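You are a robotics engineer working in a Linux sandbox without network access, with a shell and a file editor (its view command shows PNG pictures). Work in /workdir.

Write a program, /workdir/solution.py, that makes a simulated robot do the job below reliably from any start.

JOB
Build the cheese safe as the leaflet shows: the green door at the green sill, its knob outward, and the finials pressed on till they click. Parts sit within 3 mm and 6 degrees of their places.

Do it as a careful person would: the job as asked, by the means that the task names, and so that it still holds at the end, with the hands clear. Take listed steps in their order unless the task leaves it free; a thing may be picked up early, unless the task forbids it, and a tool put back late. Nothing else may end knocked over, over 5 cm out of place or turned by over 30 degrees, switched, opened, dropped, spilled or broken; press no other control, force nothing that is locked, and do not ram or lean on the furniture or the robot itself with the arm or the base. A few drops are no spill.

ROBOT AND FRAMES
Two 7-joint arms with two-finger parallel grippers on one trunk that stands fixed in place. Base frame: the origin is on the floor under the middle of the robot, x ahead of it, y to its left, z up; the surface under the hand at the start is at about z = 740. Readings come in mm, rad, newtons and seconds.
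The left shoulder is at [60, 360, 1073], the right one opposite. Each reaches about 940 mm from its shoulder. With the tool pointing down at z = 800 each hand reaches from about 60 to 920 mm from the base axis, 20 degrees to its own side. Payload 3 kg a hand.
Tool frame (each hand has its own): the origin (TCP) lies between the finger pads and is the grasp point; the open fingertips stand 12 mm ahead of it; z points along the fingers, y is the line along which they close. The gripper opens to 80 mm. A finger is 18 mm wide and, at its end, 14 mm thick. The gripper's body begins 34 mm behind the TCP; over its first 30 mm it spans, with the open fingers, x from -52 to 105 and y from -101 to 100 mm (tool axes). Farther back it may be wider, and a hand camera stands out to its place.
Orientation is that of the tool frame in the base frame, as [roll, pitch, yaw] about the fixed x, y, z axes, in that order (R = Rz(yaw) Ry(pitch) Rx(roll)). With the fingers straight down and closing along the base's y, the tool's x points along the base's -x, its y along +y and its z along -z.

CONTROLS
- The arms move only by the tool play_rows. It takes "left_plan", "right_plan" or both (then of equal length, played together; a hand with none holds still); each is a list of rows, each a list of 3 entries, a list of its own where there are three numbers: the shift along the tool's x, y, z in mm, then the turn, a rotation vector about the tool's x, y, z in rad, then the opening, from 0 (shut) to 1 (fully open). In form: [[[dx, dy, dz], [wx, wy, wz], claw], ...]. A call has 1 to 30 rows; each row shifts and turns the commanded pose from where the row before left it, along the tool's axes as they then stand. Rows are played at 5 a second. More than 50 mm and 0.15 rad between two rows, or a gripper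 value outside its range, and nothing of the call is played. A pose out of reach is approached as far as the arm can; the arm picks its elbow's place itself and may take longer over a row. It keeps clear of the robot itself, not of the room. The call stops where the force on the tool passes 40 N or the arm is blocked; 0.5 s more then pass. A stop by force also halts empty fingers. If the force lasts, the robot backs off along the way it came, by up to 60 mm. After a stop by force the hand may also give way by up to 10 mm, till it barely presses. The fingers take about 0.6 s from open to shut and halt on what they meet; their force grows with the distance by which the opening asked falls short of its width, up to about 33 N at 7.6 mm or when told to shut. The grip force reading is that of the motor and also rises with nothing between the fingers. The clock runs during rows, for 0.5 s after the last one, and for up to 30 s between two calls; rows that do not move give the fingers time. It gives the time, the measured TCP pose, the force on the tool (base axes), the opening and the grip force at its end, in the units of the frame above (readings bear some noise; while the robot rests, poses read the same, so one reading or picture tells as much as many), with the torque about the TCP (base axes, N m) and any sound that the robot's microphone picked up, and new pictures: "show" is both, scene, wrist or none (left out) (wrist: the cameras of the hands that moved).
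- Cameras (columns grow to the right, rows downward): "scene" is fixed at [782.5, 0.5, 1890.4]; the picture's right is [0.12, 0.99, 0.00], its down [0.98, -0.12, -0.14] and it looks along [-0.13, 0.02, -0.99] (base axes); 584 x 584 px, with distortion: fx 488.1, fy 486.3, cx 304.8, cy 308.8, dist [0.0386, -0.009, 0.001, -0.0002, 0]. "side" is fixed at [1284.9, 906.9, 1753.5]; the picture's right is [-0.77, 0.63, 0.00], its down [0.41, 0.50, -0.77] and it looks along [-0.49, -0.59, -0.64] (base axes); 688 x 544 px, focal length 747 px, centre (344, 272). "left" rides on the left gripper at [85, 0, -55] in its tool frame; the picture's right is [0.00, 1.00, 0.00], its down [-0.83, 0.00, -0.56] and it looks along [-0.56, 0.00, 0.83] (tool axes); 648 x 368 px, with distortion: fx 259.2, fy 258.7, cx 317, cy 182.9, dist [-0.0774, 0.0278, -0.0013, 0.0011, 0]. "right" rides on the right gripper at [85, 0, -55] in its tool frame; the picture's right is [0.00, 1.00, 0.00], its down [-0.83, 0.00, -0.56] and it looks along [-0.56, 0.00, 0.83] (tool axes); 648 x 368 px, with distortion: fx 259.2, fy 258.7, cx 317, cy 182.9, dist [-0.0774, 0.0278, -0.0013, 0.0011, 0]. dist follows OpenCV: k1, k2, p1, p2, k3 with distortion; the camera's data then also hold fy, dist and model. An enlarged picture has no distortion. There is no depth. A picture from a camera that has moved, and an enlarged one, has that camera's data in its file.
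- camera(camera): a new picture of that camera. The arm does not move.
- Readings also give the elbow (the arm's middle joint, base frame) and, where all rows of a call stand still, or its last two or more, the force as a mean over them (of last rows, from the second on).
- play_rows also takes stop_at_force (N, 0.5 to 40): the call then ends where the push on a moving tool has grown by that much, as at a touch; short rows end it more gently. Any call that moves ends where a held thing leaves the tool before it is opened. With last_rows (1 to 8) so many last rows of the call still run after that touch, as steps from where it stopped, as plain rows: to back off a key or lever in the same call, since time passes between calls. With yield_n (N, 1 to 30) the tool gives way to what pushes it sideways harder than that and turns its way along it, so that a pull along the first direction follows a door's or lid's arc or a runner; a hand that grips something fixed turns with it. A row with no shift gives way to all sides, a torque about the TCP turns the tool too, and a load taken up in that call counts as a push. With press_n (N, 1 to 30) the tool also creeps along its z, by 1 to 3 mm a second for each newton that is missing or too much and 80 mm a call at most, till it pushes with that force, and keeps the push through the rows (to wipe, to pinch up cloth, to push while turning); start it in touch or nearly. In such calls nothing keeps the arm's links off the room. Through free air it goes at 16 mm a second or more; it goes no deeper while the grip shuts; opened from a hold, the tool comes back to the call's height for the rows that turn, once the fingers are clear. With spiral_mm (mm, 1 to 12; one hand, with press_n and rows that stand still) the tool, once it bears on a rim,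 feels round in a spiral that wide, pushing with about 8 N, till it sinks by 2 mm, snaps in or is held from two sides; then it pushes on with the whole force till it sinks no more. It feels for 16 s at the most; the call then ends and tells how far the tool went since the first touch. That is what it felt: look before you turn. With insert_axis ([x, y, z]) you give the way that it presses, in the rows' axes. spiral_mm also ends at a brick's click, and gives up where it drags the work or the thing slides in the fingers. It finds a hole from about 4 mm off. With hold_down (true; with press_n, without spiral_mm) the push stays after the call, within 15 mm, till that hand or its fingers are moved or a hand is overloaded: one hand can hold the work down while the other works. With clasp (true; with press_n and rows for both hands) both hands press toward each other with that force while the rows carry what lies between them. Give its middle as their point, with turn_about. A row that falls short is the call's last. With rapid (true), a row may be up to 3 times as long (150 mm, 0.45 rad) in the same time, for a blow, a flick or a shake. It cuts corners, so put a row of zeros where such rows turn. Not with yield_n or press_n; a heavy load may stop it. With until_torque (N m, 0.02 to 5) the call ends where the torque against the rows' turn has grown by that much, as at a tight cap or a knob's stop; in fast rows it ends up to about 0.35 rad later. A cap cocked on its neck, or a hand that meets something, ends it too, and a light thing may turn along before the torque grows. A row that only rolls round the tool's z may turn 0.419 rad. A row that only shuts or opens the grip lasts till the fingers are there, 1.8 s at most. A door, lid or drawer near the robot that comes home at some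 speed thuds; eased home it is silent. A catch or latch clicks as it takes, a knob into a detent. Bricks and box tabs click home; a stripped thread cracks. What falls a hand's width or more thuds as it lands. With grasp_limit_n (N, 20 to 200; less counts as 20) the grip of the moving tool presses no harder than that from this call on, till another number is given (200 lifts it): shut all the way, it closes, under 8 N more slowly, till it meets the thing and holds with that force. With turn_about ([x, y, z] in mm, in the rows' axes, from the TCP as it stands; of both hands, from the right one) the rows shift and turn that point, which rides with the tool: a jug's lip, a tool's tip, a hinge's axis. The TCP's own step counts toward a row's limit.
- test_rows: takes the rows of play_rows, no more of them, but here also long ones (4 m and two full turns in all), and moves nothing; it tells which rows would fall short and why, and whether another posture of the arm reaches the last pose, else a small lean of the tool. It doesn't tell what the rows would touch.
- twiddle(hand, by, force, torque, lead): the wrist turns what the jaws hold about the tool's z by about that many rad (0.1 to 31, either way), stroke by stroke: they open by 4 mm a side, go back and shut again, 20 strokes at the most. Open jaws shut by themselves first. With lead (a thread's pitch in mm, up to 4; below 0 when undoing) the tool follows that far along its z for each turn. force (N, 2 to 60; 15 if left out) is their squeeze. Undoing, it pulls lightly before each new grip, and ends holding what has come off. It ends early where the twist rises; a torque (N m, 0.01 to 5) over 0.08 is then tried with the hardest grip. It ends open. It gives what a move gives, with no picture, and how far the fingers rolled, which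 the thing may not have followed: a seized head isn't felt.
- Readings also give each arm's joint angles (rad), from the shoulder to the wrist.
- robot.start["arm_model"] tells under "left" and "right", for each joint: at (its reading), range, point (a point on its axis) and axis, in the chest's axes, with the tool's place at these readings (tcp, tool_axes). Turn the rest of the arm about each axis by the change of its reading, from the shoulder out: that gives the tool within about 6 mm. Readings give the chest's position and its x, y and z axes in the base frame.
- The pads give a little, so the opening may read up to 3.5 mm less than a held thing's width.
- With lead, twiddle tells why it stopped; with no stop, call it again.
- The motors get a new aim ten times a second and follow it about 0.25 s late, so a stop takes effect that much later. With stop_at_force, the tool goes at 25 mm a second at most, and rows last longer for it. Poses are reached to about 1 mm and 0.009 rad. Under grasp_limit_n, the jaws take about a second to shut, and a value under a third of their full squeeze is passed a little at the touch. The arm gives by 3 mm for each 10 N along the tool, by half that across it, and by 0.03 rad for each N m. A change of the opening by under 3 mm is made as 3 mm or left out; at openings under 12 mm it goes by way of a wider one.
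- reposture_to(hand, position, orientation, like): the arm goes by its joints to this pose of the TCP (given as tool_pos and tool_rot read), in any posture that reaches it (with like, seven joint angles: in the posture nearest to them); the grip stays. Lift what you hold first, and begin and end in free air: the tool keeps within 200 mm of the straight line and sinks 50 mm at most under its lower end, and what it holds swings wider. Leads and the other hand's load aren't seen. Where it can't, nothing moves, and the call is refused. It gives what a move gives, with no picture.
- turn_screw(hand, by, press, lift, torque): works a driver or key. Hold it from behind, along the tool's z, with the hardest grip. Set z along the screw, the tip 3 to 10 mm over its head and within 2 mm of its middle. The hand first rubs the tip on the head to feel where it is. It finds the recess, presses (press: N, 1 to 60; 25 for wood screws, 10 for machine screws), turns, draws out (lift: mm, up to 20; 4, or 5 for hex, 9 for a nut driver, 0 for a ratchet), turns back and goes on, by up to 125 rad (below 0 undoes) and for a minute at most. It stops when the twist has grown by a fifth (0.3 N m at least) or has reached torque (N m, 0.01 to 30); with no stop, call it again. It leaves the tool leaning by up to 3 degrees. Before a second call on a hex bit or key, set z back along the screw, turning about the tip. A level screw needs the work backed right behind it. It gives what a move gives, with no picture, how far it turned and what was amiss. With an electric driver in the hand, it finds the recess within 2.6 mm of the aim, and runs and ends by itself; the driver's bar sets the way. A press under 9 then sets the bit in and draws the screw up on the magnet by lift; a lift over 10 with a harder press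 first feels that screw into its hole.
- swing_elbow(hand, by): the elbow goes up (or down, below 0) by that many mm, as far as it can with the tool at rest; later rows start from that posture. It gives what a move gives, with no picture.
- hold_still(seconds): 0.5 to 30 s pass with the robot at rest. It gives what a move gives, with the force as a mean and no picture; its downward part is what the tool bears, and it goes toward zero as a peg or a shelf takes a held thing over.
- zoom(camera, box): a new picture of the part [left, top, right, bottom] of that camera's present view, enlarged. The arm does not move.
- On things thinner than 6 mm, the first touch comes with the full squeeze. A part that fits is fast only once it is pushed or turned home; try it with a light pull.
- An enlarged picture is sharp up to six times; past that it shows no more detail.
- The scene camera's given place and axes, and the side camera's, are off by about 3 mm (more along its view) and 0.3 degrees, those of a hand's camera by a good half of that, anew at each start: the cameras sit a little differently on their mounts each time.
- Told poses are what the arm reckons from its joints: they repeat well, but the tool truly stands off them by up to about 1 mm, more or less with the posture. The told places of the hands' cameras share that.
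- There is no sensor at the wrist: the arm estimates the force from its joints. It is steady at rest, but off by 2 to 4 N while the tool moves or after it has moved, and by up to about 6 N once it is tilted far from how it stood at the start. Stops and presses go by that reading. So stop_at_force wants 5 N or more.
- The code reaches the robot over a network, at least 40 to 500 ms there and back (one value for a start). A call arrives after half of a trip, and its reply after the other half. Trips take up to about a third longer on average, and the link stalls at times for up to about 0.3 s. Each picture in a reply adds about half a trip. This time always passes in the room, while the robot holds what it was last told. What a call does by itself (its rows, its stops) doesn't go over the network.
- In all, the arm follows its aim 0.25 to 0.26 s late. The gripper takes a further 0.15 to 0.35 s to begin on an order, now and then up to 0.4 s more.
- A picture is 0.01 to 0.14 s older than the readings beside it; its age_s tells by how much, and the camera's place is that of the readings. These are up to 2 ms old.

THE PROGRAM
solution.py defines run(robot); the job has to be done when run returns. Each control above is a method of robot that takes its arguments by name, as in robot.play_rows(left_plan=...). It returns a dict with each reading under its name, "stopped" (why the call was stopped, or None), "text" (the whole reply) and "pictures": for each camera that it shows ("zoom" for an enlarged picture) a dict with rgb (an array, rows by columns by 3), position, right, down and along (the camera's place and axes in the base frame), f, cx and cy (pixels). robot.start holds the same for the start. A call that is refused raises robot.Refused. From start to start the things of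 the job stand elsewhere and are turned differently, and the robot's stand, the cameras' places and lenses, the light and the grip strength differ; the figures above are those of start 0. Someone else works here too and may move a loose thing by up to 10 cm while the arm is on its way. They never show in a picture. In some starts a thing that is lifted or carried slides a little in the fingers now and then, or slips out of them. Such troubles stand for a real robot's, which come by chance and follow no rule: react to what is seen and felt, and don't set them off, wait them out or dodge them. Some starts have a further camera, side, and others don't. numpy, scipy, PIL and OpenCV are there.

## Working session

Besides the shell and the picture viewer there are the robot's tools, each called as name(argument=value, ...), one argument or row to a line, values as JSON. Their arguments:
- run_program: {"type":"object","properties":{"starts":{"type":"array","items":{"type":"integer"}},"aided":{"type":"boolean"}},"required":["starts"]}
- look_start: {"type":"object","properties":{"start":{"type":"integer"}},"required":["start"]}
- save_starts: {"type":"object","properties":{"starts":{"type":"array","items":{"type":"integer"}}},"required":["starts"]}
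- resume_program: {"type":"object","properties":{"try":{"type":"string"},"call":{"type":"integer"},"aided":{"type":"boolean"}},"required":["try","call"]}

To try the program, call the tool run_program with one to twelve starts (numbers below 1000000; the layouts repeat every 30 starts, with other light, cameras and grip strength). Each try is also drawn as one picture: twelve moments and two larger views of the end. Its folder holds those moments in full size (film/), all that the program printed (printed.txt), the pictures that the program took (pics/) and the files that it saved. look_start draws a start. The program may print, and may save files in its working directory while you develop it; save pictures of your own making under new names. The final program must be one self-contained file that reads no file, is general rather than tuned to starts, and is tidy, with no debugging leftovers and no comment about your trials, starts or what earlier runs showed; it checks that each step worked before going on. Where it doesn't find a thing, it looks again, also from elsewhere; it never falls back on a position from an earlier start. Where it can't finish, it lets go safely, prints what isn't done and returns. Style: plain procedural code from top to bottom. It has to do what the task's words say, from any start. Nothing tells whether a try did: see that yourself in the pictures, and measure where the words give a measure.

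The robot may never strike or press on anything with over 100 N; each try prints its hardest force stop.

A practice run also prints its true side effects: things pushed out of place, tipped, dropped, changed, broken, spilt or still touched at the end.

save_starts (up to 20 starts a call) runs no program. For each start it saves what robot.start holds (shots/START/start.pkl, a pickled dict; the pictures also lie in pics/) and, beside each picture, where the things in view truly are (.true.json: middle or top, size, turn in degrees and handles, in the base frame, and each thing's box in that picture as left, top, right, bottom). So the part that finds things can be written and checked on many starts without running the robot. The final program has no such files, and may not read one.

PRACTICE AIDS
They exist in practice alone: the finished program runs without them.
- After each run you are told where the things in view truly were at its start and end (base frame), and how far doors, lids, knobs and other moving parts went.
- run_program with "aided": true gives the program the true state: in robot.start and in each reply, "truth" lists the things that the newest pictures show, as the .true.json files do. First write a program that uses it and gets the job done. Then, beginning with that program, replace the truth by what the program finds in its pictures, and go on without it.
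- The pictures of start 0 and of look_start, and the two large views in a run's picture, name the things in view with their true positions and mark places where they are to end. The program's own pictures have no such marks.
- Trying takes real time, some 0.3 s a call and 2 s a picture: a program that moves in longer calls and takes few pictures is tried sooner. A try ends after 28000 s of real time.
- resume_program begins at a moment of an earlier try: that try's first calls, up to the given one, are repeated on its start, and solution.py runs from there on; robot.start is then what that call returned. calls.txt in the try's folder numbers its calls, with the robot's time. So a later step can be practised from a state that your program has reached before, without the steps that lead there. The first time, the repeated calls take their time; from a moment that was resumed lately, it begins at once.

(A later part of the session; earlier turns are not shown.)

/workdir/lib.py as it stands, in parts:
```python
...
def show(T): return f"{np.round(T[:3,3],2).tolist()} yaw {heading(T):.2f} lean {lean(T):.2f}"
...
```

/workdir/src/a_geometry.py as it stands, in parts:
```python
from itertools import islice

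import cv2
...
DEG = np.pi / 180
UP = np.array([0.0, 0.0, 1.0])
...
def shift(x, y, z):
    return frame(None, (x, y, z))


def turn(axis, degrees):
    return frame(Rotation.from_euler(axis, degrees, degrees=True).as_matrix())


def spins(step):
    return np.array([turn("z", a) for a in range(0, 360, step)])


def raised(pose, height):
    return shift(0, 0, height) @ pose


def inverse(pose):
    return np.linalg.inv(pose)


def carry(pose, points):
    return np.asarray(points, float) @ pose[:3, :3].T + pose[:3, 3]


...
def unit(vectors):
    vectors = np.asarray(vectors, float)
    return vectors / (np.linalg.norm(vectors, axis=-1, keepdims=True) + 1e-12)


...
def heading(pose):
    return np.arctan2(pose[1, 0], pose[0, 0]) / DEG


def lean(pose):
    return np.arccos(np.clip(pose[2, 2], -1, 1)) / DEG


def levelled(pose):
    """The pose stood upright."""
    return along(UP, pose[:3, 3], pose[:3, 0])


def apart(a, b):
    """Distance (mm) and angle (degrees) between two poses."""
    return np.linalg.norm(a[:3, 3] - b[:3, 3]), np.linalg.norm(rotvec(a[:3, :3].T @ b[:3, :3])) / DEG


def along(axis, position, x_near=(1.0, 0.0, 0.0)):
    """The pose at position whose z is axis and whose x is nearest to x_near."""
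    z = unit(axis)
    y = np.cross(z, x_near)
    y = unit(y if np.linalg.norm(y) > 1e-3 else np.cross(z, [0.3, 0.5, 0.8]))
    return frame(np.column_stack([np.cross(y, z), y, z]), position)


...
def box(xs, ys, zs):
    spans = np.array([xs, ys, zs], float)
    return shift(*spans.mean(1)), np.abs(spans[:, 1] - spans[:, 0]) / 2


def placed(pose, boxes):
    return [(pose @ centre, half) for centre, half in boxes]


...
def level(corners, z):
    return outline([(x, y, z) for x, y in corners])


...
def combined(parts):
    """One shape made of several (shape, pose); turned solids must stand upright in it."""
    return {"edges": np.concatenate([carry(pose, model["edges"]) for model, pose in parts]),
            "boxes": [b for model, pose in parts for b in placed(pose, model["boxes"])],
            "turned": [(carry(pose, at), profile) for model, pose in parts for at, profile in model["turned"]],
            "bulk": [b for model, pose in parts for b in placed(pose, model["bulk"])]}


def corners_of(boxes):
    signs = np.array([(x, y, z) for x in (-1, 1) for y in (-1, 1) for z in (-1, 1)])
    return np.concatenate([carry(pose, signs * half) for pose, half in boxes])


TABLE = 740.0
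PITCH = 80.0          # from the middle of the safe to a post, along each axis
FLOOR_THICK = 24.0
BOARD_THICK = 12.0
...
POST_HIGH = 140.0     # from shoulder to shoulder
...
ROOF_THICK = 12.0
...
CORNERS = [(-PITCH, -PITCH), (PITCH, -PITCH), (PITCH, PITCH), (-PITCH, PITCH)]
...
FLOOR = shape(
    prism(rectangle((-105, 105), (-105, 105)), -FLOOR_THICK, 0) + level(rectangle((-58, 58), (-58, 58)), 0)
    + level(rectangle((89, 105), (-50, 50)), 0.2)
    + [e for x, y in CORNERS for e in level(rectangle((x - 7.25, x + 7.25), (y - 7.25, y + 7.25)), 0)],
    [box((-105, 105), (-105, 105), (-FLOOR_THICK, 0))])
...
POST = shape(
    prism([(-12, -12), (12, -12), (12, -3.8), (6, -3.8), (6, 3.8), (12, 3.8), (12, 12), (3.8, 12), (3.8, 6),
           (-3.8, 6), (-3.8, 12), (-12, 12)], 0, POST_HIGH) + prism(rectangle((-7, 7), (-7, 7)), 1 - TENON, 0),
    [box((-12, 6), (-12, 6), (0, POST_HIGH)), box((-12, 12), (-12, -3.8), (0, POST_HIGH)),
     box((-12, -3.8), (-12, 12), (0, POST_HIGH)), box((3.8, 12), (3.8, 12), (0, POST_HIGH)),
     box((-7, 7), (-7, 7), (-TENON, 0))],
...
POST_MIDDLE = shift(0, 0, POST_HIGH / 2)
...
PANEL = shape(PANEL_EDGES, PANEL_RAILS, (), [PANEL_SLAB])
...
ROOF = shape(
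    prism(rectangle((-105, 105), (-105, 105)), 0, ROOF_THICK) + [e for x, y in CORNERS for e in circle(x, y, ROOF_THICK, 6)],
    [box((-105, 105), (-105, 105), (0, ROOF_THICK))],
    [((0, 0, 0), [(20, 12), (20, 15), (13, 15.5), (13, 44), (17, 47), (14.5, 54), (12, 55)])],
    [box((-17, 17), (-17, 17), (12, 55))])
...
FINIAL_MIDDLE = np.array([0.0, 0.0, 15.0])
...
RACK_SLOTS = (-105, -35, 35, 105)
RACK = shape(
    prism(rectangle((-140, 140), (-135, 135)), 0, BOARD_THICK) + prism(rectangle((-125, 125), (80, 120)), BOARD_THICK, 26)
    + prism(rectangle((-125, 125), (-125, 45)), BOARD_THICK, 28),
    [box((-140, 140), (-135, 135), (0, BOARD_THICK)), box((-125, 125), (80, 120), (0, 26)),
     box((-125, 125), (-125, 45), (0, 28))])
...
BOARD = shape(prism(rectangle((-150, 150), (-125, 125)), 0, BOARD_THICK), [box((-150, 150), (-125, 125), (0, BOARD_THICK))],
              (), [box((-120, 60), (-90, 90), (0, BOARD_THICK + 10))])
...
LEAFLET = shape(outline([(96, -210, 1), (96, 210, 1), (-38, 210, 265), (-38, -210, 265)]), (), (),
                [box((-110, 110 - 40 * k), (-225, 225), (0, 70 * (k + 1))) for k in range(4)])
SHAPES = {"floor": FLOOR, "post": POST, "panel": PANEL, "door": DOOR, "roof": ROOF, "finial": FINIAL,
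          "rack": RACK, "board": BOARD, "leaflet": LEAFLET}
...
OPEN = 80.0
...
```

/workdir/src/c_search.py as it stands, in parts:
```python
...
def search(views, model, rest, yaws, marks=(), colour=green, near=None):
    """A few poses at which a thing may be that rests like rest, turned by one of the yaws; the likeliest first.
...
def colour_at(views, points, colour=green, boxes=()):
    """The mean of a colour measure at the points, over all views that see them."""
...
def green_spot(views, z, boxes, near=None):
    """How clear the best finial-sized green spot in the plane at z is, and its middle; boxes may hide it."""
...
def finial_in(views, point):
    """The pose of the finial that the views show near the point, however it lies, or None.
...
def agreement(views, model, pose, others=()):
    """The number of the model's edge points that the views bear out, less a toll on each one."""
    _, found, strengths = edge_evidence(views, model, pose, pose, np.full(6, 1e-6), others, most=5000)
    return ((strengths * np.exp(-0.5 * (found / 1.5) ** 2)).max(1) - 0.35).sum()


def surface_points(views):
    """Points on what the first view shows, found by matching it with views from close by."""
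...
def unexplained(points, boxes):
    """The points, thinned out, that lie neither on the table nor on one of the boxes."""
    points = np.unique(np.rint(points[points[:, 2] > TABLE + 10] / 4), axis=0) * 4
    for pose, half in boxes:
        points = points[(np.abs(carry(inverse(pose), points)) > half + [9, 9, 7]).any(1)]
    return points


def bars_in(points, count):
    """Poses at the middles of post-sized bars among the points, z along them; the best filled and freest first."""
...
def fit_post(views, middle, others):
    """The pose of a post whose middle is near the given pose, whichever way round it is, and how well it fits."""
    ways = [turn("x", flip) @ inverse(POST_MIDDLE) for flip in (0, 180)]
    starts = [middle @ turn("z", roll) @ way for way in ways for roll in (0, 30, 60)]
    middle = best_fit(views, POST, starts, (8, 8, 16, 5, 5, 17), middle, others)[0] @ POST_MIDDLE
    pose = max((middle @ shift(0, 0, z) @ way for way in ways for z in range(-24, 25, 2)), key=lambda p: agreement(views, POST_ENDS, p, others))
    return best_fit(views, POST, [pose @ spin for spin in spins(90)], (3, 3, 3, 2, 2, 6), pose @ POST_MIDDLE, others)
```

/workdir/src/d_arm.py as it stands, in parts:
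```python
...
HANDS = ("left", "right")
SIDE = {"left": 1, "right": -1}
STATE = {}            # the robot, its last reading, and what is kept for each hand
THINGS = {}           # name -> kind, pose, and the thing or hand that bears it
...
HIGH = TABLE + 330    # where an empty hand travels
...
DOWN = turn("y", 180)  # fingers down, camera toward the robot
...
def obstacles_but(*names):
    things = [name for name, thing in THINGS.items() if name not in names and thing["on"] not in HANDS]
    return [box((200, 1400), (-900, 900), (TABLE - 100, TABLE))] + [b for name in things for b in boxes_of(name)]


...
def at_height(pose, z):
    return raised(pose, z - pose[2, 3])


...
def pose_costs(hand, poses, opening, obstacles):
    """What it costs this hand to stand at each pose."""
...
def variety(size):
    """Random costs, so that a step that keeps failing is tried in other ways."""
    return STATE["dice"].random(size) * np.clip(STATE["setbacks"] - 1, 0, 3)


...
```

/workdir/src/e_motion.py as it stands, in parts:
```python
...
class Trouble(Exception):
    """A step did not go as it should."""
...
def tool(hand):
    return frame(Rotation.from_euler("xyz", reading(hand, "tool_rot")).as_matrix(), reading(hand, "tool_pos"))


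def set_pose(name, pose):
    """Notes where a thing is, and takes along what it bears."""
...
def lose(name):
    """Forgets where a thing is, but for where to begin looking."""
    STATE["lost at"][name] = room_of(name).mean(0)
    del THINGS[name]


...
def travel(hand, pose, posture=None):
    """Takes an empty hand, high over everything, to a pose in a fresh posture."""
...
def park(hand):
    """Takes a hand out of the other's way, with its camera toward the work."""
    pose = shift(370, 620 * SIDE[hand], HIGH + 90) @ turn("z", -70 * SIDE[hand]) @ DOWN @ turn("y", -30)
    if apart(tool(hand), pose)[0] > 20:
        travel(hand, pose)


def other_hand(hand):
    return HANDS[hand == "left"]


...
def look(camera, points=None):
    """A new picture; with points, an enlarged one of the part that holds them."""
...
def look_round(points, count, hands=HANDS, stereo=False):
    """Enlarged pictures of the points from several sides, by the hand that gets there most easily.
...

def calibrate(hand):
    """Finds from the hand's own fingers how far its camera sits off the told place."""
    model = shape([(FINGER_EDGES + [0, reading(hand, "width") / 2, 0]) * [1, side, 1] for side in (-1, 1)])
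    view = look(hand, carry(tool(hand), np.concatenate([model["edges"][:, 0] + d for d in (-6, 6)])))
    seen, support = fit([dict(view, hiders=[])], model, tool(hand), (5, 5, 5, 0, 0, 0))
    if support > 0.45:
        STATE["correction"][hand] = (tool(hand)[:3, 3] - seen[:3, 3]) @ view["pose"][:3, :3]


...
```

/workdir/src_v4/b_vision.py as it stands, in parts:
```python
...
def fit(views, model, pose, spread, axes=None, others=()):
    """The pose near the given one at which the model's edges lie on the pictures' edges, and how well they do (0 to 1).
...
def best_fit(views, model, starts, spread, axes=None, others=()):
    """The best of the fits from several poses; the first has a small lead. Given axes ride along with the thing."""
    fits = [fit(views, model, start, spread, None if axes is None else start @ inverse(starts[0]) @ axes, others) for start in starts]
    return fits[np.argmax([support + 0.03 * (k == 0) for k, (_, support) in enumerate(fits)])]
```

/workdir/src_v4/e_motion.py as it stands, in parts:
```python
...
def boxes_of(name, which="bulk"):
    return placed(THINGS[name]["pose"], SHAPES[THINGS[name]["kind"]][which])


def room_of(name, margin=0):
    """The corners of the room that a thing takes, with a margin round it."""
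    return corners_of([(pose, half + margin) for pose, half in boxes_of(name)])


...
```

```bash
cd /workdir; python - <<'E'
import re
p='src/e_motion.py'; s=open(p).read()
s=s.replace('''    STATE["lost at"][name] = room_of(name).mean(0)
    del THINGS[name]
''','''    STATE["lost at"][name] = THINGS.pop(name)["pose"]
''')
s=s.replace('''def calibrate(hand):''','''def look_across(hand, points, normal):
    """An enlarged picture of the points from the hand's own side of the table, as nearly along the normal as it can be had."""
    middle = points.mean(0)
    poses = np.array([shift(middle[0], middle[1], HIGH + 90) @ turn("z", -yaw * SIDE[hand]) @ shift(-400, 0, 0) @ DOWN @ turn("y", -25)
                      for yaw in range(50, 121, 10)])
    cost = pose_costs(hand, poses, OPEN, obstacles_but()) - 8 * np.abs(unit((poses[:, :3, 3] - middle) * [1, 1, 0]) @ normal)
    if np.isfinite(cost.min()) and apart(tool(hand), poses[cost.argmin()])[0] > 30:
        with suppress(Trouble):
            travel(hand, poses[cost.argmin()])
    return look(hand, points)


def calibrate(hand):''')
open(p,'w').write(s)
p='src/a_geometry.py'; s=open(p).read()
s=s.replace("from itertools import islice\n","from contextlib import suppress\nfrom itertools import islice\n")
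open(p,'w').write(s)
E
cat > src/f_find.py <<'E'


# ---------------------------------------------------------------- finding the things

PARTS = [f"post {k}" for k in (1, 2, 3, 4)] + [f"panel {k}" for k in (1, 2, 3)] + ["door", "roof"] + [f"finial {k}" for k in (1, 2, 3, 4)]
FLAT = ("panel", "door")
ROOF_TOP = POST_HIGH + ROOF_THICK
# The places of the parts in the safe, and the turns that leave a part looking the same.
SEATS = {"post": [shift(x, y, 0) @ turn("z", 90 * k) for k, (x, y) in enumerate(CORNERS)],
         "panel": [turn("z", yaw) @ shift(PITCH, 0, 0) for yaw in (90, 180, 270)],
         "door": [shift(PITCH, 0, 0)],
         "roof": [shift(0, 0, POST_HIGH)],
         "finial": [shift(x, y, ROOF_TOP) for x, y in CORNERS]}
TURNS = {"post": spins(360), "panel": spins(180), "door": spins(360), "roof": spins(90), "finial": spins(30)}
# How far a part may sit off in the fingers (tool axes, mm and degrees).
PLAY = {"post": (2.5, 1.5, 4, 1, 3, 1), "panel": (10, 1.5, 4, 1, 4, 1), "door": (10, 1.5, 4, 1, 4, 1),
        "roof": (3, 2, 4, 2, 3.5, 4), "finial": (3, 2, 4, 2, 6, 2)}
# How each large thing is searched for: its shape, its height, its turns, and points on it of a known colour.
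FULL_RACK = combined([(RACK, np.eye(4))] + [(model, shift(x, y, z)) for x in RACK_SLOTS for model, y, z in ((POST, 100, 26), (PANEL, -40, 12))])
SEARCHES = {
    "floor": (FLOOR, FLOOR_THICK, 360, [(97, y, 0) for y in range(-44, 45, 11)], cool),
    "roof": (ROOF, BOARD_THICK + 10, 90, [(x, y, 55) for x in (-7, 7) for y in (-7, 7)], green),
    "rack": (FULL_RACK, 0, 360, [(RACK_SLOTS[-1], y, 145) for y in range(-100, 21, 20)], green),
    "board": (BOARD, 0, 180, [], green),
    "leaflet": (LEAFLET, 0, 360, [(96 - 134 * k, y, 264 * k) for k in (0.1, 0.5, 0.9) for y in (-195, -100, 0, 100, 195)], white)}


def add_thing(name, pose, on=None):
    THINGS[name] = {"kind": name.split()[0], "pose": pose, "on": on}


def named(*kinds):
    return [name for name, thing in THINGS.items() if thing["kind"] in kinds]


def built():
    return [name for name, thing in THINGS.items() if thing["on"] == "floor"]


def loose(kind):
    return [name for name in named(kind) if name not in built()]


def missing(*kinds):
    return [name for name in PARTS if name.split()[0] in kinds and name not in THINGS]


def upright(name):
    return lean(THINGS[name]["pose"]) < 8


def free_seats(kind):
    taken = [THINGS[name]["seat"] for name in named(kind) if name in built()]
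    return [k for k in range(len(SEATS[kind])) if k not in taken]


def note_seat(name):
    """Counts a part as built if it sits in a free seat, and tells whether it does."""
    thing = THINGS[name]
    for k in free_seats(thing["kind"]):
        for pose in THINGS["floor"]["pose"] @ SEATS[thing["kind"]][k] @ TURNS[thing["kind"]]:
            mm, degrees = apart(pose, thing["pose"])
            if mm < 6 and degrees < 20:
                thing.update(pose=pose, on="floor", seat=k)
                return True
    return False


def boxes_but(*names):
    """The boxes of all things that stand about, but these."""
    return [b for name, thing in THINGS.items() if name not in names + ("leaflet",) and thing["on"] not in HANDS for b in boxes_of(name)]


def laden(name):
    """The shape of a thing with all that it bears, and the boxes of the other things."""
    names = [other for other, thing in THINGS.items() if name in (other, thing["on"])]
    parts = [(SHAPES[THINGS[other]["kind"]], inverse(THINGS[name]["pose"]) @ THINGS[other]["pose"]) for other in names]
    return combined(parts), boxes_but(*names)


def ground(point, reach):
    """The corners of the room over the table round a point."""
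    return corners_of([box(point[0] + np.array([-reach, reach]), point[1] + np.array([-reach, reach]), (TABLE, TABLE + 60))])


def survey(round_number):
    """Pictures of the whole table from both hands, which then stand aside, and from the fixed cameras."""
    views = []
    for hand in HANDS:
        park(other_hand(hand))
        STATE["opening"][hand] = OPEN
        for x, yaw in ((520, 0), (660, -160)):
            travel(hand, shift(x, SIDE[hand] * (200 + 90 * (round_number % 3)), HIGH + 110) @ turn("z", SIDE[hand] * yaw) @ DOWN)
            views.append(look(hand))
        park(hand)
    return views + [look(camera) for camera in STATE["camera"] if camera not in HANDS]


def find(kind, views, near=None):
    """The pose of a large thing, or None."""
    model, height, turns, marks, colour = SEARCHES[kind]
    found = []
    for guess in search(views, model, shift(0, 0, TABLE + height), range(0, turns, 3), marks, colour, near):
        pose, support = fit(views, model, guess, (8, 8, 3, 0, 0, 4))
        if support > 0.24 and (not marks or colour_at(views, carry(pose, marks), colour) > 0.35):
            found.append((support, at_height(pose, TABLE + height)))
    return max(found, key=lambda f: f[0])[1] if found else None


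def find_kit(views, patient):
    """Finds the floor, the rack with its parts, the roof on its board and the leaflet."""
    poses = {kind: find(kind, views) for kind in ("floor", "roof", "rack")}
    for kind, radius in (("board", 130), ("leaflet", 400)):
        poses[kind] = None if poses["roof"] is None else find(kind, views, (poses["roof"][:3, 3], radius))
    for kind, pose in poses.items():
        if pose is None and (kind != "leaflet" or patient):
            raise Trouble(f"the {kind} was not found")
    if carry(inverse(poses["board"]), poses["roof"][:3, 3])[0] > 0:
        poses["board"] = poses["board"] @ turn("z", 180)
    for kind, pose in poses.items():
        if pose is not None:
            add_thing(kind, pose, "board" if kind == "roof" else None)
    for k, x in enumerate(RACK_SLOTS, 1):
        add_thing(f"post {k}", poses["rack"] @ shift(x, 100, 26), "rack")
        add_thing(f"panel {k}" if k < 4 else "door", poses["rack"] @ shift(x, -40, 12), "rack")


def refit(name, views, spread, axes=None, starts=None, least=0.28):
    """Puts right what is noted of a thing that should be about where it was, or at one of the starts."""
    if THINGS[name]["on"] in HANDS:
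        views = [dict(view, hiders=view["hands"]) for view in views]
    model, others = laden(name)
    pose, support = best_fit(views, model, starts or [THINGS[name]["pose"]], spread, axes, others)
    if support < least:
        raise Trouble(f"the {name} is not where it was")
    set_pose(name, pose)


def refit_bearer(name, views):
    refit(name, views, (5, 5, 2, 0, 0, 2.5))


def refit_held(name, views):
    """Finds how a held thing sits in the fingers; it may have slid down or tipped in them."""
    thing, hand = THINGS[name], tool(THINGS[name]["on"])
    slides = (0, 7) if thing["kind"] in FLAT else (0, 7, 14, 21, 28)
    starts = [raised(hand @ turn("y", tip) @ inverse(hand) @ thing["pose"], -slide) for slide in slides for tip in (0, -7, 7)]
    refit(name, views, PLAY[thing["kind"]], hand, starts)


def in_step(view, name):
    """The view with its camera shifted so that it shows the thing where that is noted."""
    model, others = laden(name)
    pose, support = fit([view], model, THINGS[name]["pose"], (6, 6, 6, 0, 0, 0), None, others)
    return dict(view, pose=THINGS[name]["pose"] @ inverse(pose) @ view["pose"]) if support > 0.28 else view


def find_again(name, views):
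    """Finds the floor, the rack or the board, with what it bears, anywhere near where it was."""
    pose, z = THINGS[name]["pose"], TABLE + SEARCHES[name][1]
    guesses = search(views, laden(name)[0], shift(0, 0, z), heading(pose) + np.arange(-42, 43, 3), near=(pose[:3, 3], 150))
    refit(name, views, (8, 8, 3, 0, 0, 4), None, [pose, *guesses], 0.22)
    set_pose(name, at_height(THINGS[name]["pose"], z))


def read_grooves(name, views):
    """Fits an upright post and finds which way its grooves face."""
    pose, others = THINGS[name]["pose"], boxes_but(name)
    fits = [[fit([view], POST, pose @ spin, (6, 6, 1, 0, 0, 3), None, others) for view in views] for spin in spins(90)]
    best = max(fits, key=lambda found: sum(agreement([view], POST, f[0], others) for view, f in zip(views, found)))
    pose, support = max(best, key=lambda f: f[1])
    if support < 0.28:
        raise Trouble(f"the {name} is not where it was")
    THINGS[name].update(pose=pose, read=True)


def inspect_post(name):
    """Finds from close by how a post stands or lies that is not in a socket."""
    views = look_round(room_of(name, 20), 3)
    pose, support = fit_post(views, THINGS[name]["pose"] @ POST_MIDDLE, boxes_but(name))
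    if support < 0.28:
        raise Trouble(f"the {name} is not where it was")
    THINGS[name].update(pose=levelled(pose) if lean(pose) < 3 else pose, read=True)
    note_seat(name)


def find_post(name):
    """Looks round the place where a post was lost for whatever is shaped like one."""
    last = STATE["lost at"][name] @ POST_MIDDLE
    middle = last[:3, 3] + (variety(3) - variety(3)) * 60
    views = look_round(ground(middle, 190), 3, stereo=True)
    points = unexplained(np.vstack([surface_points(views[k:k + 3]) for k in (0, 3, 6)]), obstacles_but())
    bars = bars_in(points[np.linalg.norm((points - middle)[:, :2], axis=1) < 300], 3)
    pose, support = max((fit_post(views, bar, boxes_but()) for bar in [last] + [raised(bar, -7) for bar in bars]), key=lambda found: found[1])
    if support < 0.28:
        raise Trouble(f"the {name} was not found")
    add_thing(name, pose)
    STATE["in work"] = name
    inspect_post(name)


def find_board_part(name, overview):
    """Looks for a panel, the door or the roof where it was lost, in the rack, on the board and in the safe."""
    kind, last = name.split()[0], STATE["lost at"][name]
    places = [(last, None)] + [(THINGS["floor"]["pose"] @ SEATS[kind][k], None) for k in free_seats(kind)]
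    if kind in FLAT:
        slots = [THINGS["rack"]["pose"] @ shift(x, -40, 12) for x in RACK_SLOTS]
        places += [(slot, "rack") for slot in slots if all(apart(slot, THINGS[other]["pose"])[0] > 30 for other in named(*FLAT))]
    elif find(kind, overview) is not None:
        places.append((find(kind, overview), "board"))
    for pose, bearer in sorted(places, key=lambda place: apart(place[0], last)[0]):
        add_thing(name, pose, bearer)
        with suppress(Trouble):
            starts = [pose @ turn("y", tip) for tip in (0, -7, 7)] + [raised(pose, height) for height in (8, 16, 24)]
            refit(name, look_round(room_of(name, 20), 2), (6, 6, 4, 2, 3, 4), None, starts)
            note_seat(name)
            return
    del THINGS[name]
    raise Trouble(f"the {name} was not found")


def spot_finial(name, views, near=None):
    """Notes roughly where a finial is that is not known yet."""
    sill = placed(THINGS["floor"]["pose"], [box((84, 110), (-55, 55), (-8, 30))])
    boxes = obstacles_but("roof", "door", *named("finial")) + sill
    boxes += [(pose, half + 3) for other in named("roof", "door", "finial") for pose, half in boxes_of(other)]
    levels = [0, BOARD_THICK, FLOOR_THICK + 6]
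    spots = [green_spot(views, TABLE + level + 15, boxes, near) for level in levels]
    if "roof" in built():
        spots.append(green_spot(views, TABLE + FLOOR_THICK + ROOF_TOP + 15, boxes, (THINGS["floor"]["pose"][:3, 3], 135)))
    score, spot = max(spots, key=lambda found: found[0])
    if score > 0.2:
        add_thing(name, shift(*(spot - FINIAL_MIDDLE)))


def find_finials(overview):
    """Notes roughly where the loose finials are, with more pictures from where one was last if it doesn't show."""
    for name in loose("finial"):
        lose(name)
    for name in missing("finial"):
        spot_finial(name, overview)
    last_places = [STATE["lost at"][name][:3, 3] for name in PARTS if name.startswith("finial") and name in STATE["lost at"] and name not in built()]
    last_places.sort(key=lambda place: -min([np.linalg.norm(place - THINGS[name]["pose"][:3, 3]) for name in loose("finial")], default=0))
    for name, place in zip(missing("finial"), last_places):
        spot_finial(name, look_round(ground(place, 200), 4), (place, 300))


def top_under(point, boxes):
    """The height of the first thing that lies under the point."""
    for z in np.arange(point[2], TABLE, -0.5):
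        if any((np.abs(carry(inverse(pose), [point[0], point[1], z])) <= half).all() for pose, half in boxes):
            return z
    return TABLE


def rest_finial(name):
    """Puts right the height and the lean of a finial that stands or lies on something level."""
    pose = THINGS[name]["pose"]
    middle, axis = carry(pose, FINIAL_MIDDLE), pose[:3, 2]
    level_axis, height = (UP, FINIAL_MIDDLE[2]) if lean(pose) < 12 else (unit(axis * [1, 1, 0]), 12)
    z = top_under(middle, [b for other in named("floor", "roof", "rack", "board") for b in boxes_of(other, "boxes")]) + height
    if axis @ level_axis > np.cos(12 * DEG) and abs(middle[2] - z) < 6:
        middle[2], axis = z, level_axis
    set_pose(name, along(axis, middle, -UP if axis[2] < 1 else (1, 0, 0)) @ shift(*-FINIAL_MIDDLE))


def inspect_finial(name):
    """Finds from two sides how a loose finial lies."""
    middle = carry(THINGS[name]["pose"], FINIAL_MIDDLE)
    pose = finial_in(look_round(middle + corners_of([box((-38, 38), (-38, 38), (-20, 20))]), 2), middle)
    if pose is None:
        raise Trouble(f"the {name} is not where it was")
    set_pose(name, pose)
    rest_finial(name)
    note_seat(name)
E
```

```text
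(no output)
```

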